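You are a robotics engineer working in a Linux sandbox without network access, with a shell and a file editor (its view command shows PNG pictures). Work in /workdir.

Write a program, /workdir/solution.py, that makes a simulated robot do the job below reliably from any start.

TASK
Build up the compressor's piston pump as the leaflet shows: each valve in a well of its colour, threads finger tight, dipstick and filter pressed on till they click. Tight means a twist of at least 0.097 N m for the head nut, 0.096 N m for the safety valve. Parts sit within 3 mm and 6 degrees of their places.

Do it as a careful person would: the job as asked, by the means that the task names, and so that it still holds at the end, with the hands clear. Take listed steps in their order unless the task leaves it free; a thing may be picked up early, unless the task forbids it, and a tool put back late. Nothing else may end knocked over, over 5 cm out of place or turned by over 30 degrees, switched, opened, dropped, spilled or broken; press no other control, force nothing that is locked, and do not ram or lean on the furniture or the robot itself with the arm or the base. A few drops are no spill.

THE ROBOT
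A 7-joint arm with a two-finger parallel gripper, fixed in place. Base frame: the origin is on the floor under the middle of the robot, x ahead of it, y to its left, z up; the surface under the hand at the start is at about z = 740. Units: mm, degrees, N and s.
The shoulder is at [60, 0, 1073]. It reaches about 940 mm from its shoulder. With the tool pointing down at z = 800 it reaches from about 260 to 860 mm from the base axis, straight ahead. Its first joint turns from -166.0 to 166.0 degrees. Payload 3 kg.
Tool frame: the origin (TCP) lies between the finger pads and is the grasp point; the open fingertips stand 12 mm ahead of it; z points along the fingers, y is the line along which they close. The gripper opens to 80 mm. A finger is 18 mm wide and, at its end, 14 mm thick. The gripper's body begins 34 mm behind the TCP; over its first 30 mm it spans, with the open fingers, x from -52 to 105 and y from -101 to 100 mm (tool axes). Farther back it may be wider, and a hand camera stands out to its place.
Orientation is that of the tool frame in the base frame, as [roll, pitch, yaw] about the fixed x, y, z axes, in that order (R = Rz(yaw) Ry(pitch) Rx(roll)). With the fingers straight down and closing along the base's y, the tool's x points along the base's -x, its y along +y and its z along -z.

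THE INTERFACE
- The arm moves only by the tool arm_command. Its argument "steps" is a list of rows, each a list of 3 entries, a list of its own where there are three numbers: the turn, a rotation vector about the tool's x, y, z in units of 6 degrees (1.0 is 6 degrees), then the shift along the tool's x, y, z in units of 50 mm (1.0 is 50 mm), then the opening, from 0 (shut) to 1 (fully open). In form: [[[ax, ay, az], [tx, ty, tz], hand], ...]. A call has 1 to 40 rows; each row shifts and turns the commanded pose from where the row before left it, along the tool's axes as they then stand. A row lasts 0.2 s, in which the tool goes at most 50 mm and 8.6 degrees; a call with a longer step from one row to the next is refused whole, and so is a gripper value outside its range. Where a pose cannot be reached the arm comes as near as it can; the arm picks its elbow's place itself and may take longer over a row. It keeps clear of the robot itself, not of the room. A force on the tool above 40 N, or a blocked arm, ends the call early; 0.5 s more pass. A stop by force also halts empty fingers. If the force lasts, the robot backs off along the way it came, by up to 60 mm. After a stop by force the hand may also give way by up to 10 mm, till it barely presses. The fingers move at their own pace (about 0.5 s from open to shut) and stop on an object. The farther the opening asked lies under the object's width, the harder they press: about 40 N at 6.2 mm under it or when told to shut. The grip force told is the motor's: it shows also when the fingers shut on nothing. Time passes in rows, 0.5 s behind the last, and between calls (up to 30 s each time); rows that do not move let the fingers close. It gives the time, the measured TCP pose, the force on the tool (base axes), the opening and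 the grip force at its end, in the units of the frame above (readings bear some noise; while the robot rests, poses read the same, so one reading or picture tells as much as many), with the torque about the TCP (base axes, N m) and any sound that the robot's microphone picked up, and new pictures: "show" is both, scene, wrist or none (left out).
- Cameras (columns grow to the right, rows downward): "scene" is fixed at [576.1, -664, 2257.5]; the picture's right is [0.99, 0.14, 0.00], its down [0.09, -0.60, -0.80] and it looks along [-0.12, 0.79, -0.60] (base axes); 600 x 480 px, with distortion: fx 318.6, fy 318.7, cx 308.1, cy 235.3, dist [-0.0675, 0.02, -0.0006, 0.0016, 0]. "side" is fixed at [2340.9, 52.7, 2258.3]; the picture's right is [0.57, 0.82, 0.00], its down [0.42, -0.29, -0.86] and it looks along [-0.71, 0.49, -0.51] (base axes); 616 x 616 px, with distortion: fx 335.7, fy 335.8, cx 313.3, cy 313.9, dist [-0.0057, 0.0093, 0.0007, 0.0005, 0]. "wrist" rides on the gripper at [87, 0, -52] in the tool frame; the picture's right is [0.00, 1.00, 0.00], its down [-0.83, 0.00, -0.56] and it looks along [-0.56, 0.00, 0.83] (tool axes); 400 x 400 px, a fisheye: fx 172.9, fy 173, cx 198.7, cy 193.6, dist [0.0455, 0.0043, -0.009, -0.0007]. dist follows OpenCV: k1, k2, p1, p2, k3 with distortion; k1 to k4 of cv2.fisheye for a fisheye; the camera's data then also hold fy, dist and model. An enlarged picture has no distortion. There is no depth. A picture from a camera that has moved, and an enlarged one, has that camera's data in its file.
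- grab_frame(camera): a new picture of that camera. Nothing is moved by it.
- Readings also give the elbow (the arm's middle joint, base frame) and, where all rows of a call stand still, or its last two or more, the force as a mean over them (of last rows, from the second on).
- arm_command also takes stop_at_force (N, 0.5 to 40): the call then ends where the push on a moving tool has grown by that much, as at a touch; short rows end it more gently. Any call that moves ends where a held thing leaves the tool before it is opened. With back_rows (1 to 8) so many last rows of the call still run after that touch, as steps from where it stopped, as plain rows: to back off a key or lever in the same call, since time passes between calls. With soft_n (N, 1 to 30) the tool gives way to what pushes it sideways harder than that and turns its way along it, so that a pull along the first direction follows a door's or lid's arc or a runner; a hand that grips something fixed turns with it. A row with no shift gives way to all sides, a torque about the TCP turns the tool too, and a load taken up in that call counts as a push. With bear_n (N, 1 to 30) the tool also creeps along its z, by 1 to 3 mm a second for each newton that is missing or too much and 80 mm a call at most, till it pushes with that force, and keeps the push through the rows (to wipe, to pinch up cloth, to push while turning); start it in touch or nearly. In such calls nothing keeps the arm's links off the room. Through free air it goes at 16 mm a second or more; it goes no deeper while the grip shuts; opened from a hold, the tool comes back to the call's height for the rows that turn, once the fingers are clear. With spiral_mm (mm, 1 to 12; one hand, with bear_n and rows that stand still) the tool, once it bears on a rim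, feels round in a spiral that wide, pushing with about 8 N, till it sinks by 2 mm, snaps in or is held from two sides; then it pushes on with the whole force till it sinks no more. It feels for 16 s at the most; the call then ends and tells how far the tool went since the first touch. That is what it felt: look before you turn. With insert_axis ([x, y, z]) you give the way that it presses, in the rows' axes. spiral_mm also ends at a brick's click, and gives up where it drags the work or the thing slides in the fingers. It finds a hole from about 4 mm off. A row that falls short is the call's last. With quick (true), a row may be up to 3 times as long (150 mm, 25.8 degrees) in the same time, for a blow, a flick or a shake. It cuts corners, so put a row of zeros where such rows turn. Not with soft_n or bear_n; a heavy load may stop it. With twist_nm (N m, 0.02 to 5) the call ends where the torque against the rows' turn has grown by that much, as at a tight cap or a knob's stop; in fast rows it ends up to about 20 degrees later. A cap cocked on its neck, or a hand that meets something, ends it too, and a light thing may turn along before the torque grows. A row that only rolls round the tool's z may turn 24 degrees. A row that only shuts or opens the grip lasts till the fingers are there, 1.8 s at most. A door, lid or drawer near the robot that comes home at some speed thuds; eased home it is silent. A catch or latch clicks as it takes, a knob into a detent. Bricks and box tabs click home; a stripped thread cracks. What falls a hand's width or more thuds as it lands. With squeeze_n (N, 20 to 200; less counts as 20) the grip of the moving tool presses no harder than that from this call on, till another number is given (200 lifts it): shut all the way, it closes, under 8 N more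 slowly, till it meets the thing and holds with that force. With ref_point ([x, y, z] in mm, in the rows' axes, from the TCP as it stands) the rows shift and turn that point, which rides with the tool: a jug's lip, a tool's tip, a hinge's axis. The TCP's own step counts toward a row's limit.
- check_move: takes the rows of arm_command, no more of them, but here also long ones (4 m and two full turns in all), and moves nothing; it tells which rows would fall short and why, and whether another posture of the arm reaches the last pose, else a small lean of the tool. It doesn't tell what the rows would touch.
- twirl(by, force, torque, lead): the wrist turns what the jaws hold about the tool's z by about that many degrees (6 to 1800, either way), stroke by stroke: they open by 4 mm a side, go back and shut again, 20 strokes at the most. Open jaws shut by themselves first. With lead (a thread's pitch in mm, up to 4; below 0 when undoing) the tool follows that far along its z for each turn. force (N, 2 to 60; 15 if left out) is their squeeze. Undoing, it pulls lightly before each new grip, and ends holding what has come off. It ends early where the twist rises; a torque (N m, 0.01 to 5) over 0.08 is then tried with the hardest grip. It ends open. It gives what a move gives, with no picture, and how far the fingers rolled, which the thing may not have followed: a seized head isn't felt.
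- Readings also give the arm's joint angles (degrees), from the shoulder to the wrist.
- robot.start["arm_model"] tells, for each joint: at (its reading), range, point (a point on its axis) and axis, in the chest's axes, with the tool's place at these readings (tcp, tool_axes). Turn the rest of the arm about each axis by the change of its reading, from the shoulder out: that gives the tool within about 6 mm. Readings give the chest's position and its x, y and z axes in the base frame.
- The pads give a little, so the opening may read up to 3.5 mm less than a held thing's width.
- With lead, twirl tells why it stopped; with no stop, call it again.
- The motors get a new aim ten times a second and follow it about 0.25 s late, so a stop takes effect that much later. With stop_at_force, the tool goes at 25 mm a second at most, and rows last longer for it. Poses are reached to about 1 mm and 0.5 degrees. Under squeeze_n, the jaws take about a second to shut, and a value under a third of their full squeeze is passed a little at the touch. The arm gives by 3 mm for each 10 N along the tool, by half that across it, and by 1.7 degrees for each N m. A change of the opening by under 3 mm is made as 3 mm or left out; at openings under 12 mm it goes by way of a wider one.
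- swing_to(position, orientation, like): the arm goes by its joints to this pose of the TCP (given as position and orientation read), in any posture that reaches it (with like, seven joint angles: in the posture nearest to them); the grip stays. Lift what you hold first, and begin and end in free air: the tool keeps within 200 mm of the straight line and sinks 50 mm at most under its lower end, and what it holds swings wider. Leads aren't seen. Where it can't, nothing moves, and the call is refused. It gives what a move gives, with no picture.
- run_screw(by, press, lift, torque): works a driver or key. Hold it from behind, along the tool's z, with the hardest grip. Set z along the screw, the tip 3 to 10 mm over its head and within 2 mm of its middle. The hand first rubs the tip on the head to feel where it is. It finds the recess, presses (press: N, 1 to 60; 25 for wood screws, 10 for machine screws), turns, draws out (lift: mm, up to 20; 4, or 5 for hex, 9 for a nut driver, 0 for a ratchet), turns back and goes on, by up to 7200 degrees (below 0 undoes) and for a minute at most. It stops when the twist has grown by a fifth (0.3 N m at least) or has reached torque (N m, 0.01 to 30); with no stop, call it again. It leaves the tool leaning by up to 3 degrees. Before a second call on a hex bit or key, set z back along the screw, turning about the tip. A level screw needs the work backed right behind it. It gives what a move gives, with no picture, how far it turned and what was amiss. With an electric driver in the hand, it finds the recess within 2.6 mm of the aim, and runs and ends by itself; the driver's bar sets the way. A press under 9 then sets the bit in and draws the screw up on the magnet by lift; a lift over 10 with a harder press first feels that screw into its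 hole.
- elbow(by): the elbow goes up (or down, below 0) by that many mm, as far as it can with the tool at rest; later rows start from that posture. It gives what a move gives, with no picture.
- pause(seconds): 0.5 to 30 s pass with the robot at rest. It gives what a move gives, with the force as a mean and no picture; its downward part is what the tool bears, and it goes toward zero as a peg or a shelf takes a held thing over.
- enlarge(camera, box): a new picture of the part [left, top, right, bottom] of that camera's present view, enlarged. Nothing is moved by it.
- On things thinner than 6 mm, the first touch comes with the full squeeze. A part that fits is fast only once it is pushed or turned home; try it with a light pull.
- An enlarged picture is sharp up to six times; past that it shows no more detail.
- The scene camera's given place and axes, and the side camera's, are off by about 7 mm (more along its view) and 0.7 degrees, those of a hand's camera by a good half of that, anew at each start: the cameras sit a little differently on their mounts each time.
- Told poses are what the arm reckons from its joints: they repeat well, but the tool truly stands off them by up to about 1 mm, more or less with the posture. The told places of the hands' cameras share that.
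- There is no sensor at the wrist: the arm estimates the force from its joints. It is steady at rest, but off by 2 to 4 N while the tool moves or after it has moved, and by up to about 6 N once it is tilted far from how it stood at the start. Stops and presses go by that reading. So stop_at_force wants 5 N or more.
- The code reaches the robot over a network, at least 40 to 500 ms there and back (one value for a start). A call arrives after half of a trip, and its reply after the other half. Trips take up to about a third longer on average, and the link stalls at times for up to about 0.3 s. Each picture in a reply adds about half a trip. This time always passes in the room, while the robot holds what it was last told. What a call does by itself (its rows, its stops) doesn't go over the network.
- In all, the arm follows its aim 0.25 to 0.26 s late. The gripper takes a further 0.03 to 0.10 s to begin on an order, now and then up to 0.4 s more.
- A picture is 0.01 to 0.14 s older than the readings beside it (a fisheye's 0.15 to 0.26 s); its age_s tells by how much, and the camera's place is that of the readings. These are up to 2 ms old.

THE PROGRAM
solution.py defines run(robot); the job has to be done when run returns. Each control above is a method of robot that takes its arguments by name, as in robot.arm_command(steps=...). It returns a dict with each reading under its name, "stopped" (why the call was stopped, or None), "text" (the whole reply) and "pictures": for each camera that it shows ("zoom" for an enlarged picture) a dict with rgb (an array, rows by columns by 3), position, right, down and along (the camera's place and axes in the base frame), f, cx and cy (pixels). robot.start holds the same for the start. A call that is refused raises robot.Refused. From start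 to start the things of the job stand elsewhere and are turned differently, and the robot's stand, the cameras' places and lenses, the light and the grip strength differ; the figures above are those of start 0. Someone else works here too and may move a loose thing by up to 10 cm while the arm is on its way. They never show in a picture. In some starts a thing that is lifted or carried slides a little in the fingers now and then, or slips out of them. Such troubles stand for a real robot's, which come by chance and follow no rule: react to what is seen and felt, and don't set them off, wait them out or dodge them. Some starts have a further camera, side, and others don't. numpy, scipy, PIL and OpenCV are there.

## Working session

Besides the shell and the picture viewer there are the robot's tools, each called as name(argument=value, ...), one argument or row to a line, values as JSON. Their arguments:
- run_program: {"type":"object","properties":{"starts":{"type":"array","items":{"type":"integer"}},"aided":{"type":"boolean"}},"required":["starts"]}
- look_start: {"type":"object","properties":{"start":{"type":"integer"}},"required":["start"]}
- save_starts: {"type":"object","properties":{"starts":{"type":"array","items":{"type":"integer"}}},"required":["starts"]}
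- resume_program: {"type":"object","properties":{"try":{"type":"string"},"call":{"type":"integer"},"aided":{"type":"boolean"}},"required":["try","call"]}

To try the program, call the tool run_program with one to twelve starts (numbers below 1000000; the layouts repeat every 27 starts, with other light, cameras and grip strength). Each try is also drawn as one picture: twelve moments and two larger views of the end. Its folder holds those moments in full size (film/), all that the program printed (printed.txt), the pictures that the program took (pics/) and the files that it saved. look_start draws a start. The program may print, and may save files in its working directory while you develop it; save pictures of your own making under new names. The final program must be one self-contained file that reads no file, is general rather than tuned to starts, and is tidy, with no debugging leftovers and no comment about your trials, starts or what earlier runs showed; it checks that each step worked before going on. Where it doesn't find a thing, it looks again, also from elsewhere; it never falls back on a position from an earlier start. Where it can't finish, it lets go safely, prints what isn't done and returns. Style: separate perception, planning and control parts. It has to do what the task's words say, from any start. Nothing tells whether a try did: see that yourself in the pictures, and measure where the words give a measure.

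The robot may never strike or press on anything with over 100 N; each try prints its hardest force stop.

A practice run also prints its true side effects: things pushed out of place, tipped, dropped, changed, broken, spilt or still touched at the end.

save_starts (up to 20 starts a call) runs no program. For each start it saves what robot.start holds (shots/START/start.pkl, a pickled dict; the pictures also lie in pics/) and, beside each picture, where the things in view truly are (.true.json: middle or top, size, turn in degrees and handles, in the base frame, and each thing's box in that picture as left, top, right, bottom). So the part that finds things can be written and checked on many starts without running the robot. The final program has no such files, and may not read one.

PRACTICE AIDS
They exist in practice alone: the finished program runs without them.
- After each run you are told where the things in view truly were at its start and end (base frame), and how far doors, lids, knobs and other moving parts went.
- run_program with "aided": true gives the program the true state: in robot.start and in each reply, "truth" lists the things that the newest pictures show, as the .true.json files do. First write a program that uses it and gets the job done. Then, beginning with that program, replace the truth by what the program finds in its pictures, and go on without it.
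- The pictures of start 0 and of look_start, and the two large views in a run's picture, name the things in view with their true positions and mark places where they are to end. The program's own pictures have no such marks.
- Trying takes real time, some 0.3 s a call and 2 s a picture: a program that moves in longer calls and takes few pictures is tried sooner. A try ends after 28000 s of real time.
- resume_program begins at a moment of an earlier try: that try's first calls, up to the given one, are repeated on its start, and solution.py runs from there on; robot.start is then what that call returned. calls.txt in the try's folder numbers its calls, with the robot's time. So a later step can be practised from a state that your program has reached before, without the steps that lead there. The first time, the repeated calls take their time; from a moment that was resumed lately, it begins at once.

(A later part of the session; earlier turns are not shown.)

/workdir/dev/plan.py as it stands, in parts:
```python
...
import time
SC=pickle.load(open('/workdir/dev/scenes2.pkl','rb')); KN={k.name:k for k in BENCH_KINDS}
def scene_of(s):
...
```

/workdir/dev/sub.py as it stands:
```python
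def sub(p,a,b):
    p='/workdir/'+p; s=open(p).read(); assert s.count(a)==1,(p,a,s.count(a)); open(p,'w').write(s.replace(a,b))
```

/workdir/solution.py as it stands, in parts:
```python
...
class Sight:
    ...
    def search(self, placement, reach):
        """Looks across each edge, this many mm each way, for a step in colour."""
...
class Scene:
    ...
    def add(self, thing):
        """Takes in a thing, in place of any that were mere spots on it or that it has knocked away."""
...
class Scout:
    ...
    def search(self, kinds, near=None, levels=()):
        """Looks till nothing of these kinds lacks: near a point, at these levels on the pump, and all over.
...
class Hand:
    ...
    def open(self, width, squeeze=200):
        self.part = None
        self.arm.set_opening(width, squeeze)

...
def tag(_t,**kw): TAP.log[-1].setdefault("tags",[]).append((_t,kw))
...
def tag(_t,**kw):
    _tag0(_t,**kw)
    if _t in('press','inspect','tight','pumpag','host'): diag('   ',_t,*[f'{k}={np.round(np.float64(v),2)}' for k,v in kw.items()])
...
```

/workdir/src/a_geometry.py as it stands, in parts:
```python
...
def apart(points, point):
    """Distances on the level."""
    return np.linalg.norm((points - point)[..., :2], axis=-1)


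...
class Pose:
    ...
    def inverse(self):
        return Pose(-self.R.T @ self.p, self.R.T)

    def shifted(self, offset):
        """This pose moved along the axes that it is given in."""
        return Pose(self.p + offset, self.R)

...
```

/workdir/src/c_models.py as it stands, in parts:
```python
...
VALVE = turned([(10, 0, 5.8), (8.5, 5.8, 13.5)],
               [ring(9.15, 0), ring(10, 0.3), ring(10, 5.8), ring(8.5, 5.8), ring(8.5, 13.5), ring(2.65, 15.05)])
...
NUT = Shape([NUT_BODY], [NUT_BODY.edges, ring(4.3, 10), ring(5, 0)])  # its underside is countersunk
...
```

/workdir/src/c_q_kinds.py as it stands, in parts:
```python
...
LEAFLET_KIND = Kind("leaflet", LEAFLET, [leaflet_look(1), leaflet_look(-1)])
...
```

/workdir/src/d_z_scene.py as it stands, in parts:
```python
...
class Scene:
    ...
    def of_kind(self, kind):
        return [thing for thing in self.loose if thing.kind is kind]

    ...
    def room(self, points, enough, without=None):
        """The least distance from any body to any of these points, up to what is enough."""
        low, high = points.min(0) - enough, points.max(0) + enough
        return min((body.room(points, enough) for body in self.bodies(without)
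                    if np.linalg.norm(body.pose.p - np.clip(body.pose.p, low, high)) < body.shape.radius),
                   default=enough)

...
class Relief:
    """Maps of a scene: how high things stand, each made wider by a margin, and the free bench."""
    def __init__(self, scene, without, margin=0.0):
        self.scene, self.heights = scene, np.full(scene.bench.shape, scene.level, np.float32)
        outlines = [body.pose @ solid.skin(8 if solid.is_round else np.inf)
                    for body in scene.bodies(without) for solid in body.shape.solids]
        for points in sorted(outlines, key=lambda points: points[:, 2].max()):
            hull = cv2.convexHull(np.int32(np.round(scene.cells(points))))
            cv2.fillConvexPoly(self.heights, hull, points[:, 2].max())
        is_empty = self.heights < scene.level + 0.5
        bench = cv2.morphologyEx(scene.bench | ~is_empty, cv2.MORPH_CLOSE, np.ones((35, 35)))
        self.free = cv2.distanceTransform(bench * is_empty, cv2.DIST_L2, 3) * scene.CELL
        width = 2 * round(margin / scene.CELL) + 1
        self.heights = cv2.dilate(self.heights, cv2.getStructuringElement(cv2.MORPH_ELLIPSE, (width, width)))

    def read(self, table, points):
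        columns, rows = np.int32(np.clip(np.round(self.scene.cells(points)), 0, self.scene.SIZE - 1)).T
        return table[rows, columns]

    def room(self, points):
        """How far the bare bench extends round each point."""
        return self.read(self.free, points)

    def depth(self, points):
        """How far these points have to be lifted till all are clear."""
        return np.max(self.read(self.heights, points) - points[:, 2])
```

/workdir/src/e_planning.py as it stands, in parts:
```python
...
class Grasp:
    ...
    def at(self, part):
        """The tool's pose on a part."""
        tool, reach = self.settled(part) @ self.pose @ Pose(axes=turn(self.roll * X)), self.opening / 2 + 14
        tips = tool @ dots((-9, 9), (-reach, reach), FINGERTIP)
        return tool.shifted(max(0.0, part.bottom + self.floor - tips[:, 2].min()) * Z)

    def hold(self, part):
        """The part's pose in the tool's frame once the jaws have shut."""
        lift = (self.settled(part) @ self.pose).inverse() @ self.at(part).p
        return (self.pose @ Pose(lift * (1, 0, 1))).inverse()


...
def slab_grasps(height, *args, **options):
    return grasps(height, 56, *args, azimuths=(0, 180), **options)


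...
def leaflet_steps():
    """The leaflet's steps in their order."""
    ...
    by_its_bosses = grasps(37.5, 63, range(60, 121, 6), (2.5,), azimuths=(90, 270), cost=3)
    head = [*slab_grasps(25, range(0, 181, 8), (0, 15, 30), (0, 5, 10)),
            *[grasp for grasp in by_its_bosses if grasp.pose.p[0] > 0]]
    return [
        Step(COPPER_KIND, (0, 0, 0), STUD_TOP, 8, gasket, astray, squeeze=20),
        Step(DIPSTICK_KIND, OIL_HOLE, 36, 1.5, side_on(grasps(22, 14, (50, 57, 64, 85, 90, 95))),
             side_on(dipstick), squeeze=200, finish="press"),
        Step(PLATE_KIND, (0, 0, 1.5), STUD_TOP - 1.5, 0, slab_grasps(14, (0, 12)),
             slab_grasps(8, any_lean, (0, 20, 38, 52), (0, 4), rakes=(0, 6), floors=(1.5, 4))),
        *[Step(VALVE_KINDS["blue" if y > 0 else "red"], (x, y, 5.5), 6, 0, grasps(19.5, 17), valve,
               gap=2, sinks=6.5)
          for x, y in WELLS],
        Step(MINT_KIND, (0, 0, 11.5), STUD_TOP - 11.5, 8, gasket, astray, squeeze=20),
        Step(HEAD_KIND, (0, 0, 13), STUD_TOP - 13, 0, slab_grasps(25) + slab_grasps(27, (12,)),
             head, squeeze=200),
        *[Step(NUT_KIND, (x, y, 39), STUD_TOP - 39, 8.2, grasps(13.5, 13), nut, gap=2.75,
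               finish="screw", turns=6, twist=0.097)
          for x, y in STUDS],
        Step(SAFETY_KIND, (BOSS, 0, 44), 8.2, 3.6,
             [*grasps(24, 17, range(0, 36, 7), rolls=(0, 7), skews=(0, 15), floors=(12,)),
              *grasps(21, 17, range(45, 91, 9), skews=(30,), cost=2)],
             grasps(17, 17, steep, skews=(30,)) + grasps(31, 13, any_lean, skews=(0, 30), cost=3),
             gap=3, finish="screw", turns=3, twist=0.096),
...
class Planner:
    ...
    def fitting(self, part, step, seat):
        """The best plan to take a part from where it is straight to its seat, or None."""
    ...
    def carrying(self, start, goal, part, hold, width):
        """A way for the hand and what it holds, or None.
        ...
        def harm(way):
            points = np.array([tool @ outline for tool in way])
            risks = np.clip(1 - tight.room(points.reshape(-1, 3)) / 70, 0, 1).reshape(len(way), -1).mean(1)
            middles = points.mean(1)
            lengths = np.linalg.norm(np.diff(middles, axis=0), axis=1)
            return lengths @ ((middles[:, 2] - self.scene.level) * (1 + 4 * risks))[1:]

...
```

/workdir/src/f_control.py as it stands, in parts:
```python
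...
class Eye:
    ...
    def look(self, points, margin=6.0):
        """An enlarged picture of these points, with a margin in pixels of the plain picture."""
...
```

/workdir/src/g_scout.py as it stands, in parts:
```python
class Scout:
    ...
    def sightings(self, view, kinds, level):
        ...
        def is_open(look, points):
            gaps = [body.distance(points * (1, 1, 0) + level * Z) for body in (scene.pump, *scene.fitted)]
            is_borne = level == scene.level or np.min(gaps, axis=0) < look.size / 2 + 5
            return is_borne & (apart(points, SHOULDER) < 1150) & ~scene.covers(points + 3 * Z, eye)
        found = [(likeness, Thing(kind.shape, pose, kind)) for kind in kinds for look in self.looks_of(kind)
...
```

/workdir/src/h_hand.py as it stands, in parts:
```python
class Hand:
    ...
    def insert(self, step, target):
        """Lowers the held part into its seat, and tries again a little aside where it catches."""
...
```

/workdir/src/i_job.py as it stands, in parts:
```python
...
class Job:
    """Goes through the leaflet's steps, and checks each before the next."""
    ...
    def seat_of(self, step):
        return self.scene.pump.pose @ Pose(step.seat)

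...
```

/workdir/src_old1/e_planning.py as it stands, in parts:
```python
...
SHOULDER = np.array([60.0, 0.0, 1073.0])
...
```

```bash
cd /workdir; for r in 039 041 050; do for f in runs/${r}_start*/diag.txt; do grep -A1 "slipped out" $f | grep "lost at" | sed "s|^|$(echo $f | cut -d/ -f2) |"; done; done | cut -c1-110; grep -n "SPOT\|def spot" -A3 src/d_spot.py | head; grep -n "size" src/d_spot.py src/c_q_kinds.py | head
```

```text
039_start0 [104 125s]    lost at [133. 447. 783.] pump frame [-222. -190.  -69.]
039_start0 [284 449s]    lost at [605. 414. 780.] pump frame [136. 120. -73.]
039_start1 [94 138s]    lost at [659. 344. 810.] pump frame [123. 109. -42.]
039_start1 [122 202s]    lost at [303. 272. 769.] pump frame [ -78. -193.  -83.]
039_start1 [145 243s]    lost at [276. 301. 764.] pump frame [-118. -191.  -88.]
039_start1 [184 315s]    lost at [307. 242. 741.] pump frame [ -55. -212. -111.]
039_start1 [206 357s]    lost at [305. 238. 741.] pump frame [ -53. -216. -111.]
039_start1 [228 399s]    lost at [299. 232. 741.] pump frame [ -53. -224. -111.]
039_start2 [801 1299s]    lost at [351. 432. 779.] pump frame [ -56. -147.  -73.]
039_start4 [272 386s]    lost at [458. 456. 931.] pump frame [  1. -55.  79.]
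039_start4 [447 812s]    lost at [494. 494. 952.] pump frame [ -0.  -2. 100.]
039_start5 [201 323s]    lost at [452. 617. 773.] pump frame [-317.  156.  -79.]
039_start5 [275 470s]    lost at [515. 126. 782.] pump frame [  75. -146.  -70.]
039_start5 [440 776s]    lost at [592. 230. 945.] pump frame [ 56. -18.  92.]
039_start5 [464 815s]    lost at [592. 229. 944.] pump frame [ 56. -19.  92.]
039_start5 [488 854s]    lost at [592. 229. 945.] pump frame [ 56. -19.  93.]
039_start5 [512 893s]    lost at [592. 230. 945.] pump frame [ 55. -18.  92.]
039_start5 [536 932s]    lost at [591. 230. 944.] pump frame [ 55. -19.  92.]
039_start5 [560 970s]    lost at [592. 230. 945.] pump frame [ 56. -18.  93.]
039_start5 [584 1009s]    lost at [592. 229. 945.] pump frame [ 56. -19.  93.]
039_start5 [608 1048s]    lost at [592. 230. 944.] pump frame [ 56. -19.  91.]
039_start5 [632 1087s]    lost at [592. 230. 945.] pump frame [ 56. -19.  92.]
039_start5 [656 1126s]    lost at [592. 230. 945.] pump frame [ 55. -19.  92.]
039_start5 [680 1165s]    lost at [592. 230. 944.] pump frame [ 56. -18.  92.]
041_start17 [402 760s]    lost at [441. 450. 895.] pump frame [-56. -19.  44.]
041_start18 [180 280s]    lost at [368. 244. 776.] pump frame [  90. -166.  -76.]
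041_start18 [225 359s]    lost at [386. 320. 903.] pump frame [  49. -100.   50.]
041_start18 [626 1234s]    lost at [439. 588. 904.] pump frame [-104.  126.   52.]
041_start18 [703 1402s]    lost at [327. 636. 773.] pump frame [-217.   80.  -79.]
041_start19 [149 221s]    lost at [455. 502. 773.] pump frame [-233.   77.  -79.]
041_start19 [273 446s]    lost at [365. 300. 780.] pump frame [-154. -129.  -72.]
041_start22 [196 315s]    lost at [595. 225. 781.] pump frame [262. -21. -72.]
041_start22 [577 1158s]    lost at [442. 409. 945.] pump frame [23.  1. 92.]
041_start23 [170 254s]    lost at [290. 656. 884.] pump frame [-158.   69.   32.]
041_start23 [498 971s]    lost at [442. 589. 930.] pump frame [ -3. 130.  78.]
041_start25 [345 650s]    lost at [492. 454. 795.] pump frame [228.  69. -57.]
041_start26 [336 675s]    lost at [213. 433. 827.] pump frame [ -56. -143.  -26.]
041_start26 [427 891s]    lost at [285. 395. 885.] pump frame [  22. -119.   32.]
041_start26 [2544 5341s]    lost at [164. 456. 912.] pump frame [-107. -161.   60.]
050_start64 [238 384s]    lost at [ -5. 692. 775.] pump frame [-393. -114.  -77.]
050_start65 [262 367s]    lost at [748. 341. 794.] pump frame [238. 120. -58.]
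050_start65 [314 486s]    lost at [523. 180. 771.] pump frame [ 192. -152.  -82.]
050_start65 [392 702s]    lost at [366. 367. 937.] pump frame [ -51. -132.   84.]
050_start65 [456 814s]    lost at [616. 505. 876.] pump frame [ 28. 142.  23.]
050_start65 [594 1232s]    lost at [378. 668. 774.] pump frame [-256.   90.  -79.]
050_start73 [82 92s]    lost at [408. 420. 788.] pump frame [-209.  -14.  -64.]
050_start73 [108 156s]    lost at [674. 147. 882.] pump frame [174. -19.  30.]
050_start73 [233 410s]    lost at [790.  29. 776.] pump frame [338. -21. -76.]
050_start75 [279 535s]    lost at [216. 306. 827.] pump frame [  86. -181.  -26.]
050_start76 [401 717s]    lost at [322. 455. 935.] pump frame [-95. -51.  83.]
050_start76 [546 1082s]    lost at [564. 265. 922.] pump frame [211. -13.  70.]
050_start76 [694 1453s]    lost at [398. 378. 948.] pump frame [ 14. -51.  96.]
050_start76 [999 2165s]    lost at [311. 316. 778.] pump frame [  -4. -156.  -74.]
050_start95 [177 466s]    lost at [309. 708. 785.] pump frame [-507. -193.  -68.]
65:    def spot(self, look, level, count=3, wanted=None):
66-        """Where a look shows at this level: likenesses and poses. Places may be limited by a test."""
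67-        rng, tone = np.random.default_rng(0), PAINTS[look.paints[0]] * self.WEIGHTS
68-        along = self.tones @ unit(tone)
src/d_spot.py:26:        size = picture.rgb.shape[1::-1]
src/d_spot.py:27:        small = cv2.resize(picture.smooth, None, fx=0.25, fy=0.25, interpolation=cv2.INTER_AREA)
src/d_spot.py:28:        grid = np.mgrid[2:size[1]:4, 2:size[0]:4][::-1].transpose(1, 2, 0)
src/d_spot.py:37:        self.clear = np.float32(cv2.resize(clear, size) > 0.9)
src/d_spot.py:38:        self.tones = ((tones_of(picture.smooth) - cv2.resize(tones_of(light), size))
src/d_spot.py:72:        cell = np.clip(look.size / 15, 1.3, 6)
src/d_spot.py:76:        yaws = np.arange(0, look.period if look.period > 60 else 1, np.clip(1200 / look.size, 3, 20))
src/d_spot.py:87:            scores[np.hypot(*(places - best)[:, :2].T) < max(look.size / 2, 10)] = 0
src/d_spot.py:89:                steps = rng.normal(0, spread, (120, 3)) * (cell, cell, 500 / look.size * (len(yaws) > 1))
src/c_q_kinds.py:30:        self.size = np.ptp(self.points[:, :2], axis=0).max()
```

```bash
cd /workdir; cat > /tmp/e1.py <<'E'
import sys; sys.path.insert(0,'/workdir/dev')
from sub import sub
sub('src/d_z_scene.py',"""        self.free = cv2.distanceTransform(bench * is_empty, cv2.DIST_L2, 3) * scene.CELL
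""","""        self.inland, self.free = (cv2.distanceTransform(area, cv2.DIST_L2, 3) * scene.CELL
                                  for area in (bench, bench * is_empty))
""")
sub('src/d_z_scene.py',"""    def depth(self, points):""","""    def risk(self, points):
        \"\"\"A measure of how likely a part that falls at each point is to hit something or to leave the bench.\"\"\"
        return (np.clip(1 - self.room(points) / 70, 0, 1)
                + np.clip(1 - self.read(self.inland, points) / 230, 0, 1))

    def depth(self, points):""")
sub('src/e_planning.py',"risks = np.clip(1 - tight.room(points.reshape(-1, 3)) / 70, 0, 1).reshape(len(way), -1).mean(1)","risks = tight.risk(points.reshape(-1, 3)).reshape(len(way), -1).mean(1)")
sub('src/g_scout.py',"(apart(points, SHOULDER) < 1150)","(apart(points, SHOULDER) < 960 + look.size / 2)")
sub('src/e_planning.py',"""             slab_grasps(8, any_lean, (0, 20, 38, 52), (0, 4), rakes=(0, 6), floors=(1.5, 4))),""","""             slab_grasps(8, any_lean, (0, 20, 38, 52), (0, 4), rakes=(0, 6), floors=(1.5, 4)), sinks=6),""")
sub('src/e_planning.py',"             head, squeeze=200),","             head, squeeze=200, sinks=4),")
E
python /tmp/e1.py; cat > /tmp/t1.py <<'E'
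import sys; sys.path.insert(0,'/workdir/dev')
from sc import *
import plan
print(LEAFLET_KIND.looks[0].size)
new=Relief.risk; old=lambda self,points: np.clip(1 - self.room(points) / 70, 0, 1)
def one(s):
    sc,pl=plan.scene_of(s); J=Job.__new__(Job); J.scene=sc; J.planner=pl; out=[]
    for step in leaflet_steps():
        seat=J.seat_of(step)
        if not sc.of_kind(step.kind): continue
        part=sc.of_kind(step.kind)[0]
        if step.kind.shape in (VALVE,NUT):
            p=pl.fitting(part,step,seat)
            if p:
                part.pose=p.source; hold=p.grasp.hold(part); t=''
                for f in (old,new):
                    Relief.risk=f
                    w=pl.carrying(p.grasp.at(part).shifted(12*Z),p.target.shifted((step.entry+10)*Z)@hold.inverse(),part,hold,p.grasp.width)
                    if w:
                        P=np.array([sc.pump.pose.inverse()@x.p for x in w]); hi=P[P[:,2]>-10]
                        t+=f'({hi[0,0]:.0f},{hi[0,1]:.0f} ymin {hi[:,1].min():.0f} L{np.linalg.norm(np.diff(hi,axis=0),axis=1).sum():.0f})'
                out.append(t)
        part.pose=seat; sc.loose.remove(part); sc.fitted.append(part)
    return f'{s} '+'\n   '.join(out)
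from multiprocessing import Pool
for r in Pool(2).imap(one,[2,3,7,11]): print(r,flush=True)
E
cd dev; timeout 560 python /tmp/t1.py
```

```text
201.0
2 (168,3 ymin 3 L196)(168,3 ymin 3 L196)
   (12,-146 ymin -146 L231)(44,-115 ymin -115 L198)
   (-19,-140 ymin -140 L203)(64,-86 ymin -86 L162)
   (-99,-97 ymin -147 L376)(-99,-97 ymin -97 L224)
   (-82,-140 ymin -140 L261)(-100,-70 ymin -70 L154)
   (-47,-148 ymin -148 L229)(24,-141 ymin -141 L221)
   (210,-12 ymin -12 L242)(210,-12 ymin -12 L242)
3 (52,172 ymin 12 L235)(52,172 ymin 12 L235)
   (20,-140 ymin -140 L203)(1,-114 ymin -114 L153)
   (-20,-140 ymin -140 L203)(-20,-140 ymin -140 L203)
   (-110,136 ymin -19 L386)(-110,136 ymin -19 L386)
   (-70,-130 ymin -140 L292)(-97,-91 ymin -91 L160)
   (-56,-146 ymin -146 L204)(-51,-144 ymin -144 L156)
   (210,-13 ymin -13 L240)(210,-13 ymin -13 L240)
7 (53,-110 ymin -110 L179)(53,-110 ymin -110 L179)
   (75,172 ymin 13 L237)(75,172 ymin 13 L237)
   (3,-107 ymin -108 L153)(3,-107 ymin -108 L153)
   (-83,-140 ymin -140 L214)(12,-108 ymin -108 L175)
   (-145,-81 ymin -179 L456)(-134,-35 ymin -35 L262)
   (-98,128 ymin 19 L186)(-98,128 ymin 19 L186)
   (-53,-147 ymin -147 L223)(-53,-147 ymin -147 L223)
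   (210,-12 ymin -12 L242)(210,-12 ymin -12 L242)
11 (33,-118 ymin -118 L217)(179,44 ymin 12 L250)
   (43,-115 ymin -115 L192)(171,139 ymin 12 L289)
   (-12,-172 ymin -172 L220)(30,-98 ymin -98 L110)
   (-20,-140 ymin -140 L203)(170,75 ymin -12 L378)
   (-8,-146 ymin -146 L220)(-8,-146 ymin -146 L220)
   (-115,-172 ymin -172 L293)(85,134 ymin 19 L290)
   (-42,-149 ymin -149 L235)(-42,-149 ymin -149 L235)
   (83,114 ymin 19 L189)(83,114 ymin 19 L189)
```

```bash
cd /workdir; sed -i 's|< 960 + look.size / 2)|< 960 + look.size)|' src/g_scout.py; cat src/a_geometry.py src/c_q_kinds.py; cat dev/build.sh; grep -n "tag(" src/*.py | cut -c1-60; awk 'length>120{print FILENAME": "FNR": "length}' src/*.py
```

```text
"""Builds up the compressor's piston pump as its leaflet shows.

The file has five parts: geometry, the models of the parts, perception, planning, control and
the job itself. Lengths are in mm, angles in degrees and forces in N.
"""
import copy
import functools
import itertools
from dataclasses import dataclass, field

import cv2
import numpy as np
from scipy.ndimage import maximum_filter1d, minimum_filter1d
from scipy.spatial.transform import Rotation

# ======================================================================================
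# Geometry
# ======================================================================================

X, Y, Z = np.eye(3)


def turn(vector):
    """The rotation matrix of a rotation vector in degrees."""
    return Rotation.from_rotvec(vector, degrees=True).as_matrix()


def turn_vector(matrix):
    return Rotation.from_matrix(matrix).as_rotvec(degrees=True)


def unit(vector):
    return vector / np.maximum(np.linalg.norm(vector, axis=-1, keepdims=True), 1e-9)


def heading(angle):
    """The level unit vector at this angle from the base's x."""
    return np.array([np.cos(np.radians(angle)), np.sin(np.radians(angle)), 0.0])


def bearing(vector):
    return np.degrees(np.arctan2(vector[1], vector[0]))


def apart(points, point):
    """Distances on the level."""
    return np.linalg.norm((points - point)[..., :2], axis=-1)


def wrap(angle, period=360.0):
    return (angle + period / 2) % period - period / 2


def swing(start, end):
    """The shortest rotation vector that takes one unit vector to another."""
    normal = np.cross(start, end)
    return unit(normal) * np.degrees(np.arctan2(np.linalg.norm(normal), start @ end))


def fingers_down(azimuth):
    """The tool's axes with the fingers straight down and the hand camera facing that way."""
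    return turn(azimuth * Z) @ np.diag([-1.0, 1.0, -1.0])


class Pose:
    """A rigid placement. With @ it places another pose, or points."""

    def __init__(self, position=(0, 0, 0), axes=None):
        self.p = np.array(position, float)
        self.R = np.eye(3) if axes is None else np.array(axes, float)

    @classmethod
    def level(cls, position, yaw):
        return cls(position, turn(yaw * Z))

    def __matmul__(self, other):
        if isinstance(other, Pose):
            return Pose(self.R @ other.p + self.p, self.R @ other.R)
        return np.asarray(other, float) @ self.R.T + self.p

    def inverse(self):
        return Pose(-self.R.T @ self.p, self.R.T)

    def shifted(self, offset):
        """This pose moved along the axes that it is given in."""
        return Pose(self.p + offset, self.R)

    def nudged(self, step):
        """This pose moved along its own axes (step[:3]) and turned about them (step[3:])."""
        return self @ Pose(step[:3], turn(step[3:]))

    def angle_to(self, other):
        return np.linalg.norm(turn_vector(self.R.T @ other.R))

    @property
    def yaw(self):
        return bearing(self.R[:, 0])

    @property
    def tilt(self):
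        return np.degrees(np.arccos(np.clip(self.R[2, 2], -1, 1)))

# A paint's tone is how much pinker, warmer and brighter than the bench it looks, in logarithms.
PAINTS = {"shade": (0.0, 0.07, -0.5), "mint": (-0.09, -0.08, 0.7), "copper": (0.16, 0.58, 0.4),
          "wood": (0.19, 0.3, 0.1), "brass": (0.0, 0.55, 0.25), "yellow": (-0.2, 0.7, 0.5),
          "straw": (0.0, 0.3, 0.5), "blue": (0.28, -0.4, 0.2), "red": (0.63, 0.45, 0.08),
          "light": (0.21, 0.03, 0.95), "grey": (0.21, 0.03, 0.35), "dusky": (0.21, 0.02, -0.1),
          "dark": (0.21, 0.04, -1.0), "bore": (0.03, 0.4, -0.9)}
ROUND = 0.0  # the period of a thing that is the same after any turn


def dots(xs, ys, z):
    return np.array([(x, y, z) for x in xs for y in ys], float)


def circle(radius, z):
    return np.array([radius * heading(angle) + z * Z for angle in range(0, 360, 30)])


class Look:
    """How a thing looks in one posture, in a level frame on what bears it.

    Its coats are paints, each with the points that have it; the first tells most. The points
    around it show the bench. It looks the same after a turn by period.
    """

    def __init__(self, resting, period, coats, around):
        self.resting, self.period, self.around = resting, period, around
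        self.points = np.vstack([points for _, points in coats])
        self.paints = [paint for paint, points in coats for _ in points]
        self.size = np.ptp(self.points[:, :2], axis=0).max()


def look_from_above(shape, coats, resting, period):
    """The look of a shape with these coats: a paint all over, and then paints within solids."""
    body = Body(shape, resting)
    corners = resting @ shape.skin(3)
    low, high = corners.min(0), corners.max(0)
    spacing, gap = min(10, np.sqrt(np.prod((high - low)[:2]) / 90)), 3 + min(high[2] - low[2], 30) / 3
    counts = np.ceil((np.maximum(-low, high)[:2] + gap) / spacing) + 1
    points = dots(*[np.arange(-count, count + 1) * spacing for count in counts], high[2] + 1)
    for _ in range(40):
        points[:, 2] = np.maximum(points[:, 2] - body.distance(points), low[2] - 5)
    hit = body.distance(points) < 0.2
    apart = np.linalg.norm(points[:, None, :2] - corners[:, :2], axis=2).min(1)
    around = points[~hit & (apart > gap) & (apart < gap + spacing)] * (1, 1, 0) + min(high[2] / 2, 15) * Z
    for azimuth in range(0, 360, 90):
        hit &= ~body.hides(points, 1000 * Z + 350 * heading(azimuth))
    paints = np.where(hit, coats[0], None)
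    for paint, solid in coats[1:]:
        paints[hit & (solid.distance(resting.inverse() @ points) < 0.3)] = paint

    def inmost_first(has_it):
        depths = np.linalg.norm(points[has_it, None, :2] - points[~has_it, :2], axis=2).min(1)
        return points[has_it][np.argsort(-depths)]
    order = sorted(dict.fromkeys(paints[hit]), key=lambda paint: -np.sum(paints == paint)
                   * np.linalg.norm(np.multiply(PAINTS[paint], (2, 1, 0.2))) ** 2)
    return Look(resting, period, [(paint, inmost_first(paints == paint)) for paint in order], around)


@dataclass(eq=False)
class Kind:
    """A sort of thing. It has its first look at the start, and any of them after a fall."""
    name: str
    shape: Shape
    looks: list
    count: int = 1
    period: float = 360.0  # it is the same after this turn about its axis
    lies: bool = False  # it cannot be stood on the bench


def painted(name, shape, coats, tilts=(0,), count=1, period=ROUND, first=(), lies=False):
    """A kind whose looks follow from its coats, one for each tilt at which it comes to rest."""
    looks = list(first)
    for tilt in tilts:
        axes = turn(tilt * (X if period == 360 else Y)) @ turn(30 * Z if period == 60 else 0 * Z)
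        skin = Pose(axes=axes) @ shape.skin(3)
        resting = Pose(-np.r_[(skin.min(0) + skin.max(0))[:2] / 2, skin[:, 2].min()], axes)
        looks.append(look_from_above(shape, coats, resting, 360 if tilt % 180 else period))
    return Kind(name, shape, looks, count, period, lies)


def gasket_kind(name, shape, paint, openings):
    coats = [paint, *STUD_HOLES, *[("shade", opening) for opening in openings]]
    on_its_rest = look_from_above(shape, coats, Pose(14 * Z), 360)
    return painted(name, shape, coats, period=360, first=[on_its_rest])


def leaflet_look(side):
    """One lower corner of the leaflet."""
    along, rise = side * np.arange(204, 0, -25), np.array([(0, 0.53 * z, z) for z in (10, 30, 50)])
    return Look(Pose(), 360, [("grey", dots(along, [3], 6)), ("grey", rise + side * 205 * X)],
                np.vstack([dots(along, [-9], 0), *[rise + side * x * X for x in (222, 232, 242)]]))


STUD_HOLES = [("shade", post(4, -1, 27, x, y)) for x, y in STUDS]
PUMP_KIND = Kind("pump", PUMP, [look_from_above(PUMP, [
    "grey", ("dark", block(140, 68, -47, -7)), ("red", block(224, 90, -100, -47.5)),
    ("dark", block(34, 62, -100, -40, x=-92)), ("dark", post(5.9, -60, -50, OIL_HOLE[0])),
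    ("light", block(134, 58, -2, 50))], Pose(DECK_HEIGHT * Z), 360)])
LEAFLET_KIND = Kind("leaflet", LEAFLET, [leaflet_look(1), leaflet_look(-1)])
BLOCK_LOOK = look_from_above(BLOCK, ["wood"], Pose(), 360)
COPPER_KIND = gasket_kind("copper gasket", COPPER_GASKET, "copper", [post(17.7, -1, 3, x) for x in (-20, 20)])
MINT_KIND = gasket_kind("head gasket", HEAD_GASKET, "mint", [block(67, 22, -1, 3, y=y) for y in (-12.7, 12.7)])
GASKET_KINDS = [COPPER_KIND, MINT_KIND]
PLATE_KIND = painted("valve plate", VALVE_PLATE, [
    "light", *STUD_HOLES, *[("blue" if y > 0 else "red", mark) for x, y in WELLS
                            for mark in (post(11, 4, 11, x, y), block(10, 12, 9, 11, 1.9 * x, y))]],
    (0, 180), period=360)
HEAD_KIND = painted("cylinder head", HEAD, [
    "light", *STUD_HOLES, ("bore", post(5, 30, 60, BOSS)), ("bore", post(4, 30, 60, SPIGOT))],
    (0, 90, -90, 127, -127), period=360)
VALVE_KINDS = {colour: painted(f"{colour} valve", VALVE, [
    "light", (colour, post(9, 6.3, 14)), ("light", post(2.5, 13, 14))], (0, 101, 180), count=2)
    for colour in ("blue", "red")}
NUT_KIND = painted("head nut", NUT, ["brass", ("bore", post(3.6, -1, 11))], (0, 90, 180), count=4, period=60)
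SAFETY_KIND = painted("safety valve", SAFETY_VALVE, ["brass", ("red", post(4, 38.4, 45))], (0, 90), period=60, first=[
    Look(Pose(31 * Z), ROUND, [("brass", np.outer(range(66, 44, -2), Z)), ("brass", circle(6, 50)),
                               ("red", circle(1.5, 74)), ("wood", circle(18, 40))], circle(55, 30))], lies=True)
DIPSTICK_KIND = painted("dipstick", DIPSTICK, ["yellow", ("light", post(3, -40, -11.5))], (95, 0), lies=True)
BASE_KIND = painted("filter base", FILTER_BASE, ["dark"], (0, 180))
ELEMENT_KIND = painted("filter element", ELEMENT, [
    "light", ("straw", post(19, 2, 20)), ("bore", post(10.3, -1, 23))], (0, 90))
COVER_KIND = painted("filter cover", COVER, [
    "dark", ("dusky", post(26, 26, 29)), ("light", post(16, 27, 29)), ("dusky", post(11.8, 27, 29))],
    (0, 90, 180))
BENCH_KINDS = [LEAFLET_KIND, COPPER_KIND, MINT_KIND, PLATE_KIND, HEAD_KIND, SAFETY_KIND, COVER_KIND,
               BASE_KIND, ELEMENT_KIND, DIPSTICK_KIND, *VALVE_KINDS.values(), NUT_KIND]
#!/bin/bash
# build.sh [extra files]: dev build of solution.py
cd /workdir; cat src/*.py "$@" dev/wrapper.py > solution.py; python -c "import ast;ast.parse(open('/workdir/solution.py').read())"
src/g_scout.py:82:        tag('pumpag', ag=agreement[:len(pi
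src/g_scout.py:135:                tag('confirm', kind=kind.
src/g_scout.py:211:        tag('inspect', off=np.r_[(seat.in
src/g_scout.py:222:        tag('inspect', off=np.r_[(part.po
src/h_hand.py:88:        tag('host', off=pose.p - host.pose.
src/h_hand.py:175:        tag('press', clicked=arm.has_heard
src/h_hand.py:212:            tag('tight', twist=twists[-1])
src/g_scout.py: 222: 132
```

```bash
cd /workdir; cat src/d_perception.py src/d_spot.py
```

```text
# ======================================================================================
# Perception
# ======================================================================================

class Picture:
    """An undistorted picture from the hand camera, with the hand as it stood then."""

    def __init__(self, data, tool, mount, opening):
        self.rgb = data["rgb"]
        self.focal, self.centre = data["f"], np.array([data["cx"], data["cy"]])
        self.tool, self.camera = tool, tool @ mount
        self.hand = Body(hand_shape(opening), tool)
        self.smooth = cv2.GaussianBlur(self.rgb.astype(np.float32), (0, 0), 0.7)

    def pixels(self, points):
        """Where points that are given in the camera's frame show."""
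        return self.focal * points[..., :2] / np.maximum(points[..., 2:], 1.0) + self.centre

    def project(self, points):
        return self.pixels(self.camera.inverse() @ points)

    def contains(self, pixels, margin=3):
        size = np.array(self.rgb.shape[1::-1])
        return np.all((pixels > margin) & (pixels < size - 1 - margin), axis=-1)

    def shows(self, points, bodies=()):
        """Tells for each point whether it is in view, past the hand and these bodies."""
        seen = self.contains(self.project(points))
        is_hand = any(body.shape is self.hand.shape for body in bodies)
        for body in bodies if is_hand else (self.hand, *bodies):
            seen &= ~body.hides(points, self.camera.p)
        return seen

    def on_level(self, pixels, z):
        """The points at this height that show at these pixels."""
        rays = np.c_[(pixels - self.centre) / self.focal, np.ones(len(pixels))] @ self.camera.R.T
        return self.camera.p + rays * (z - self.camera.p[2]) / np.minimum(rays[:, 2:], -1e-3)


def sample(image, pixels):
    """An image's values at a table of pixels."""
    pixels = pixels.astype(np.float32)
    return cv2.remap(image, pixels[..., 0], pixels[..., 1], cv2.INTER_LINEAR,
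                     borderMode=cv2.BORDER_REPLICATE)


class Sight:
    """The edges of one body that one picture should show, and where it does show them.

    The edges are kept in a frame that moves with the body; placements are that frame's.
    """

    def __init__(self, picture, body, others=(), frame=None):
        self.picture = picture
        edges = body.shape.edges_from(body.pose.inverse() @ picture.camera.p)
        edges = edges[picture.shows(body.pose @ edges[:, :3], [body, *others])]
        inner = Pose() if frame is None else frame.inverse() @ body.pose
        self.edges = np.c_[inner @ edges[:, :3], edges[:, 3:6] @ inner.R.T, edges[:, 6]]
        self.found = np.zeros(len(edges), bool)
        self.spots = self.normals = np.zeros((len(edges), 2))
        self.reach = 0.0

    def trace(self, placement):
        """The edges' pixels and inward normals, for a body so placed in the camera's frame."""
        pixels = self.picture.pixels(placement @ self.edges[:, :3])
        ahead = self.picture.pixels(placement @ (self.edges[:, :3] + 0.1 * self.edges[:, 3:6]))
        return pixels, unit(ahead - pixels)[:, ::-1] * (1, -1)

    def scores(self, placement, steps, slack):
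        """How well the edges match, to within a slack in mm, after each of these nudges."""
        turns = placement.R @ turn(steps[:, 3:])
        edges = self.edges[::1 + len(self.edges) // 150]
        points = np.einsum("hij,nj->hni", turns, edges[:, :3]) + (placement @ steps[:, None, :3])
        pixels = self.picture.pixels(points)
        ahead = self.picture.pixels(points + np.einsum("hij,nj->hni", turns, edges[:, 3:6]))
        width = max(1.5, slack * self.picture.focal / np.median(points[..., 2]))
        across = width * unit(ahead - pixels)[..., ::-1] * (1, -1)
        step = (sample(self.picture.smooth, pixels + across)
                - sample(self.picture.smooth, pixels - across))
        strength = np.sqrt((step ** 2).mean(2)) * (step.sum(2) * edges[:, 6] >= 0)
        return (strength ** 2 / (strength ** 2 + 15 ** 2) * self.picture.contains(pixels)).mean(1)

    def search(self, placement, reach):
        """Looks across each edge, this many mm each way, for a step in colour."""
        pixels, self.normals = self.trace(placement)
        depth = np.median((placement @ self.edges[:, :3])[:, 2])
        self.reach = float(np.clip(reach * self.picture.focal / depth, 2.5, 30))
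        offsets = np.arange(-self.reach, self.reach + 0.1, 0.5)
        lines = pixels[:, None] + offsets[:, None] * self.normals[:, None]
        beside = self.normals[:, None, ::-1] * (1, -1)
        profiles = np.mean([sample(self.picture.smooth, lines + k * beside) for k in (-1, 0, 1)], 0)
        steps, offsets = profiles[:, 2:] - profiles[:, :-2], offsets[1:-1]
        strength = np.sqrt((steps ** 2).mean(2)) * (steps.sum(2) * self.edges[:, 6:] >= 0)
        before, here, after = strength[:, :-2], strength[:, 1:-1], strength[:, 2:]
        peaks = here * ((here >= before) & (here >= after))
        best = np.argmax(np.sqrt(peaks) * np.exp(-(offsets[1:-1] / self.reach) ** 2), axis=1)
        before, here, after, peak = (a[np.arange(len(best)), best]
                                     for a in (before, here, after, peaks))
        fine = np.clip((before - after) / np.minimum(before - 2 * here + after, -1e-6), -2, 2) / 4
        self.spots = pixels + (offsets[best + 1] + fine)[:, None] * self.normals
        self.found = (peak > 2.5) & self.picture.contains(self.spots)

    def errors(self, placement):
        """How many pixels each edge lies off the step that was found for it."""
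        pixels = self.picture.pixels(placement @ self.edges[:, :3])
        return ((pixels - self.spots) * self.normals).sum(1)[self.found]


def fit_edges(sights, placements, spread, reaches):
    """Finds the numbers for which placements(numbers) lays each sight's edges on its picture.

    The numbers are expected within about the spread of zero; a spread of zero fixes one.
    Returns them, and for each sight the share of its edges that then agree with the picture.
    """
    spread = np.array(spread, float)
    free, numbers = np.flatnonzero(spread), np.zeros(len(spread))
    used = [i for i, sight in enumerate(sights) if len(sight.edges) > 5]
    if not used:
        return numbers, np.zeros(len(sights))

    def errors(values):
        placed = placements(values)
        return np.concatenate([sights[i].errors(placed[i]) for i in used])

    for reach in reaches:
        placed = placements(numbers)
        for i in used:
            sights[i].search(placed[i], reach)
        scale = np.concatenate([np.full(sights[i].found.sum(), max(0.6, sights[i].reach / 5))
                                for i in used])
        now = errors(numbers)
        slopes = np.array([errors(numbers + 0.01 * step) - now
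                           for step in np.eye(len(spread))[free]]).T / 0.01
        change, prior = np.zeros(len(free)), 1 / spread[free] ** 2
        for _ in range(6):
            weighted = slopes.T / (1 + ((now + slopes @ change) / scale) ** 2) / (4 * scale) ** 2
            change = -np.linalg.solve(weighted @ slopes + np.diag(prior),
                                      weighted @ now + prior * numbers[free])
        numbers[free] += change
    agreement = np.zeros(len(sights))
    for i in used:
        off = np.abs(sights[i].errors(placements(numbers)[i]))
        agreement[i] = (off < max(1.0, sights[i].reach / 3)).sum() / len(sights[i].edges)
    return numbers, agreement


def refine(body, pictures, spread, others=(), frame=None):
    """Moves a body a little, along and about a frame's axes or its own, to match the pictures.

    Returns its pose and the share of its edges that agree.
    """
    frame = frame or body.pose
    inner = frame.inverse() @ body.pose
    for reaches in ((3, 2, 1.2), (0.8, 0.5)):
        sights = [Sight(picture, Body(body.shape, frame @ inner), others, frame)
                  for picture in pictures]
        views = [picture.camera.inverse() @ frame for picture in pictures]
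        step, agreement = fit_edges(sights, lambda s: [view.nudged(s) for view in views],
                                    spread, reaches)
        frame = frame.nudged(step)
    return frame @ inner, np.average(agreement, weights=[len(s.edges) + 1e-9 for s in sights])


def locate(body, pictures, spread, others=(), frame=None, slack=1.2):
    """Like refine, for a body that may be anywhere within the spread."""
    frame = frame or body.pose
    sights = [Sight(picture, body, others, frame) for picture in pictures]
    sights = [sight for sight in sights if len(sight.edges) > 5]
    if not sights:
        return body.pose, 0.0
    steps = np.random.default_rng(0).uniform(-1, 1, (3000, 6)) * spread
    steps[0], steps[1:500] = 0, steps[1:500] / 3
    scores = sum(sight.scores(sight.picture.camera.inverse() @ frame, steps, slack)
                 for sight in sights)
    fits = []
    for _ in range(4):
        step = steps[np.argmax(scores)]
        scores[np.all(np.abs(steps - step) <= np.array(spread) / 4, axis=1)] = 0
        moved = frame.nudged(step)
        guess = Body(body.shape, moved @ frame.inverse() @ body.pose)
        fits.append(refine(guess, pictures, spread, others, moved))
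    return max(fits, key=lambda fit: fit[1])


def rough_mount(picture):
    """Where the hand camera sits, to about a millimetre, from a picture of the fingers."""
    hand, agreement = locate(picture.hand, [picture], (9, 9, 24, 0, 0, 0), frame=picture.camera)
    return hand.inverse() @ picture.camera, agreement


def calibrate(mount, pump, finger_pictures, pump_pictures):
    """Finds how the hand camera truly sits, and the pump's pose, from pictures of both."""
    for reaches in ((3, 2, 2), (2, 1.2, 0.7, 0.5, 0.5)):
        for picture in finger_pictures + pump_pictures:
            picture.camera = picture.tool @ mount
        sights = [Sight(picture, Body(PUMP, pump)) for picture in pump_pictures]
        sights += [Sight(picture, picture.hand) for picture in finger_pictures]

        def placements(numbers):
            camera, placed = mount.nudged(numbers[:6]), pump.nudged(numbers[6:12])
            sags = numbers[12:].reshape(-1, 3)
            return ([(picture.tool.shifted(sag) @ camera).inverse() @ placed
                     for picture, sag in zip(pump_pictures, sags)]
                    + [camera.inverse()] * len(finger_pictures))

        spread = [6, 6, 6, 1, 1, 1, 8, 8, 8, 0, 0, 4] + [0.3] * 3 * len(pump_pictures)
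        numbers, agreement = fit_edges(sights, placements, spread, reaches)
        mount, pump = mount.nudged(numbers[:6]), pump.nudged(numbers[6:12])
    return mount, pump, agreement


def tones_of(colours):
    """How pink, how warm and how bright colours are, with the camera's soft highlights undone."""
    red, green, blue = np.moveaxis(np.log(0.03 - np.log(1 - np.float32(colours) / 290)), -1, 0)
    return np.stack([(red + blue) / 2 - green, (red - blue) / 2, (red + green + blue) / 3], -1)


def bench_colour(pictures):
    colours = np.vstack([picture.smooth[::4, ::4].reshape(-1, 3) for picture in pictures])
    pinkness = tones_of(colours)[:, 0]
    return np.median(colours[pinkness < np.percentile(pinkness, 10) + 0.06], axis=0)


def power(table):
    return np.einsum("hnc,hnc->h", table, table) / table.shape[1]


class View:
    """A picture in tones, taken against the bench as it is lit round each place."""

    WEIGHTS = np.float32([2.0, 1.0, 0.4])

    def __init__(self, picture, bench, level):
        self.picture = picture
        size = picture.rgb.shape[1::-1]
        small = cv2.resize(picture.smooth, None, fx=0.25, fy=0.25, interpolation=cv2.INTER_AREA)
        grid = np.mgrid[2:size[1]:4, 2:size[0]:4][::-1].transpose(1, 2, 0)
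        clear = ~picture.hand.hides(picture.on_level(grid.reshape(-1, 2), 0), picture.camera.p)
        clear = np.float32(clear.reshape(grid.shape[:2]))
        off = np.abs(tones_of(small) - tones_of(bench))
        is_bench = (clear * (off[..., 0] < 0.1) * (off[..., 1] < 0.3))[..., None]
        share = cv2.GaussianBlur(is_bench, (0, 0), 6)[..., None]
        filling = (cv2.GaussianBlur(small * is_bench, (0, 0), 6) + 0.02 * bench) / (share + 0.02)
        width = 2 * int(min(15 * picture.focal / (picture.camera.p[2] - level), 49)) + 1
        light = cv2.medianBlur(np.uint8(np.where(is_bench, small, filling)), width)
        self.clear = np.float32(cv2.resize(clear, size) > 0.9)
        self.tones = ((tones_of(picture.smooth) - cv2.resize(tones_of(light), size))
                      * self.WEIGHTS * self.clear[..., None])
        self.bare = self.clear * (np.linalg.norm(self.tones * (1, 1, 0.4), axis=2) < 0.2).astype(np.float32)

    def at(self, image, points):
        """One of this view's images at a table of points; zero where they are out of view."""
        pixels = self.picture.project(points).astype(np.float32)
        return cv2.remap(image, pixels[..., 0], pixels[..., 1], cv2.INTER_LINEAR)

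    def likeness(self, look, positions, axes, stride=1):
        """How well a look fits, up to 1, with its frame at each of these positions and axes."""
        wanted = np.float32([PAINTS[paint] for paint in look.paints[::stride]]) * self.WEIGHTS
        points, around = (positions[:, None] + points[::stride] @ axes.transpose(0, 2, 1)
                          for points in (look.points, look.around))
        seen, beside = self.at(self.tones, points), self.at(self.tones, around)
        strength = (wanted ** 2).sum() / len(wanted)
        shared = np.einsum("hnc,nc->h", seen, wanted) / len(wanted)
        clutter = (np.maximum(beside @ unit(wanted[0]), 0) ** 2).mean(1) + 0.1 * power(beside)
        clutter += strength * (1 - self.at(self.clear, around).mean(1))
        cosine = shared / np.sqrt(strength * (power(seen) + clutter) + 1e-9)
        return cosine * np.interp(shared / strength, (0, 0.5, 1.8, 4), (0, 1, 1, 0))

    def match(self, look, places, level, stride=1):
        """The likeness of a look at each of these places: rows of x, y and yaw."""
        positions = np.c_[places[:, :2], np.full(len(places), level)]
        return self.likeness(look, positions, turn(np.outer(places[:, 2], Z)), stride)

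    def spot(self, look, level, count=3, wanted=None):
        """Where a look shows at this level: likenesses and poses. Places may be limited by a test."""
        rng, tone = np.random.default_rng(0), PAINTS[look.paints[0]] * self.WEIGHTS
        along = self.tones @ unit(tone)
        pixels = np.argwhere((along > 0.35 * np.linalg.norm(tone))
                             & (along > 0.75 * np.linalg.norm(self.tones, axis=2)))[:, ::-1]
        anchors = self.picture.on_level(pixels, level + look.points[0, 2])
        cell = np.clip(look.size / 15, 1.3, 6)
        anchors = anchors[np.unique(np.round(anchors[:, :2] / cell) @ (1, 1e5), return_index=True)[1]]
        if wanted:
            anchors = anchors[wanted(anchors)]
        yaws = np.arange(0, look.period if look.period > 60 else 1, np.clip(1200 / look.size, 3, 20))
        anchors = rng.permutation(anchors)[:30000 // len(yaws)]
        places = np.vstack([np.c_[(anchors - turn(yaw * Z) @ look.points[0])[:, :2],
                                  np.full(len(anchors), yaw)] for yaw in yaws])
        if not len(places):
            return []
        rough = self.match(look, places, level, stride=1 + len(look.points) // 20)
        places = places[np.argsort(-rough)[:1000]]
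        scores, found = self.match(look, places, level), []
        while len(found) < count and scores.max() > 0.35:
            best = places[np.argmax(scores)]
            scores[np.hypot(*(places - best)[:, :2].T) < max(look.size / 2, 10)] = 0
            for spread in (1.0, 0.5, 0.25):
                steps = rng.normal(0, spread, (120, 3)) * (cell, cell, 500 / look.size * (len(yaws) > 1))
                near = self.match(look, best + steps, level)
                best = best + steps[np.argsort(near)[-8:]].mean(0)
            found.append((near.max(), Pose.level((*best[:2], level), best[2]) @ look.resting))
        return sorted(found, key=lambda item: -item[0])


def likeness_in(views, look, pose):
    """How well a thing with this pose has this look in these views."""
    frame = pose @ look.resting.inverse()
    return np.mean([view.likeness(look, frame.p[None], frame.R[None])[0] for view in views])


def settle(views, look, pose):
    """The pose near this one, lifted and tilted as need be, in which a look fits all views best."""
    rng, frame = np.random.default_rng(0), pose @ look.resting.inverse()
    spread = np.array([5, 5, 8, 12, 12, 12])
    mean, scatter = np.zeros(6), np.diag(spread ** 2)
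    for _ in range(8):
        steps = rng.multivariate_normal(mean, scatter, 300)
        scores = sum(view.likeness(look, frame.p + steps[:, :3], turn(steps[:, 3:]) @ frame.R)
                     for view in views) - 0.01 * ((steps / spread) ** 2).sum(1)
        best = steps[np.argsort(scores)[-30:]]
        mean, scatter = best.mean(0), 1.5 * np.cov(best.T)
    return Pose(frame.p + mean[:3], turn(mean[3:]) @ frame.R) @ look.resting
```

```bash
cd /workdir; cat > /tmp/e1.py <<'E'
import sys; sys.path.insert(0,'/workdir/dev')
from sub import sub
sub('src/a_geometry.py',"""The file has five parts: geometry, the models of the parts, perception, planning, control and
the job itself. Lengths are in mm, angles in degrees and forces in N.
""","""The hand camera finds the pump and its parts by their colours, and measures them by their edges.
Each part is taken, measured again between the fingers, fitted and checked in its seat. One that
has slipped out or been moved is searched for and taken anew.

The file's sections are geometry, models, perception, planning, control and the job itself.
Lengths are in mm, angles in degrees and forces in N.
""")
E
python /tmp/e1.py; cat > dev/final.sh <<'E'
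#!/bin/bash
# the final solution.py: src without the diagnostic tags
cd /workdir; cat src/*.py | grep -v "^ *tag('" > solution.py; python -c "import ast;ast.parse(open('/workdir/solution.py').read())"
E
chmod +x dev/final.sh; dev/final.sh; wc solution.py; python -m pyflakes solution.py 2>&1 | head; python - <<'E'
import ast,re,collections
src=open('/workdir/solution.py').read(); t=ast.parse(src)
words=collections.Counter(re.findall(r'[A-Za-z_]\w*',src))
names=set()
for n in ast.walk(t):
    if isinstance(n,(ast.FunctionDef,ast.ClassDef)): names.add(n.name)
    if isinstance(n,ast.Name) and isinstance(n.ctx,ast.Store): names.add(n.id)
    if isinstance(n,ast.Attribute) and isinstance(n.ctx,ast.Store): names.add(n.attr)
print('once only:',[n for n in names if words[n]<2])
print('long',[i+1 for i,l in enumerate(src.split('\n')) if len(l)>120]); print([l for l in src.split('\n') if re.search(r'truth|open\(.*["\']|pickle|tag\(|TODO|start \d',l)])
import importlib.util; s=importlib.util.spec_from_file_location('m','/workdir/solution.py'); m=importlib.util.module_from_spec(s); import sys; sys.modules['m']=m; s.loader.exec_module(m); print(m.run)
E
grep -n "^# [A-Z][a-z]*[:a-zA-Z ,]*$" solution.py; grep -n -B3 "^PAINTS\|^# A paint" solution.py | head -20; sed -n 1,30p src/b_shapes.py
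```

```text
  2499  15088 126791 solution.py
python3.13: No module named pyflakes
once only: ['__matmul__']
long []
[]
<function run at 0x7f56286802c0>
21:# Geometry
109:# Shapes: the room that things take and the edges that they show
290:# Models: the hand, the pump and its parts
531:# Perception
1049:# Planning
1646:# Control
2303:# The job
399-                   for low, high in itertools.pairwise([0, 7, 14, 22, 32, *range(44, 265, 22)])],
400-                 block(1500, 20, 0, 450, y=200)])  # with the bench's backboard behind it
401-
402:# A paint's tone is how much pinker, warmer and brighter than the bench it looks, in logarithms.
403:PAINTS = {"shade": (0.0, 0.07, -0.5), "mint": (-0.09, -0.08, 0.7), "copper": (0.16, 0.58, 0.4),


# ======================================================================================
# Shapes: the room that things take and the edges that they show
# ======================================================================================

BRIGHT, DARK, EITHER = 1, -1, 0  # how the inside of an edge looks against its outside


def passage(start, ray, limits):
    """At which share of their length rays enter and leave the room between each limit and its negative."""
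    ray = np.where(np.abs(ray) < 1e-9, 1e-9, ray)
    one, other = (-limits - start) / ray, (limits - start) / ray
    return np.maximum(np.minimum(one, other).max(1), 0), np.minimum(np.maximum(one, other).min(1), 1)


class Solid:
    """A box, or the upright cylinder that fills it."""

    def __init__(self, low, high, is_round=False):
        low, high = np.minimum(low, high).astype(float), np.maximum(low, high).astype(float)
        self.middle, self.half, self.is_round = (low + high) / 2, (high - low) / 2, is_round

    def hides(self, points, eye):
        """Tells for each point whether this solid stands between it and the eye."""
        half = np.maximum(self.half - 0.35, 0.05)
        start, ray = points - self.middle, eye - points
        enter, leave = passage(start, ray, half)
        if self.is_round:
            square = (ray[:, :2] ** 2).sum(1) + 1e-12
```

```bash
cd /workdir; cat > /tmp/e1.py <<'E'
import sys; sys.path.insert(0,'/workdir/dev')
from sub import sub
bar='# '+'='*86
sub('src/c_q_kinds.py',"\n# A paint's tone",f"\n\n{bar}\n# Kinds: the colours by which things are told from the bench and from each other\n{bar}\n\n# A paint's tone")
sub('src/a_geometry.py',"The file's sections are geometry, models, perception, planning, control and the job itself.","Geometry, shapes, models and kinds come first; then perception, planning, control and the job.")
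E
python /tmp/e1.py; dev/final.sh; sed -n 1,10p solution.py; sed -n 398,408p solution.py; cp solution.py final_v1.py; md5sum solution.py
```

```text
"""Builds up the compressor's piston pump as its leaflet shows.

The hand camera finds the pump and its parts by their colours, and measures them by their edges.
Each part is taken, measured again between the fingers, fitted and checked in its seat. One that
has slipped out or been moved is searched for and taken anew.

Geometry, shapes, models and kinds come first; then perception, planning, control and the job.
Lengths are in mm, angles in degrees and forces in N.
"""
import copy
LEAFLET = Shape([*[Solid((-218, low / 2 - 5, low), (218, 200, high))
                   for low, high in itertools.pairwise([0, 7, 14, 22, 32, *range(44, 265, 22)])],
                 block(1500, 20, 0, 450, y=200)])  # with the bench's backboard behind it


# ======================================================================================
# Kinds: the colours by which things are told from the bench and from each other
# ======================================================================================

# A paint's tone is how much pinker, warmer and brighter than the bench it looks, in logarithms.
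PAINTS = {"shade": (0.0, 0.07, -0.5), "mint": (-0.09, -0.08, 0.7), "copper": (0.16, 0.58, 0.4),
d68af887f53052a652337e92b5831c0d  solution.py
```

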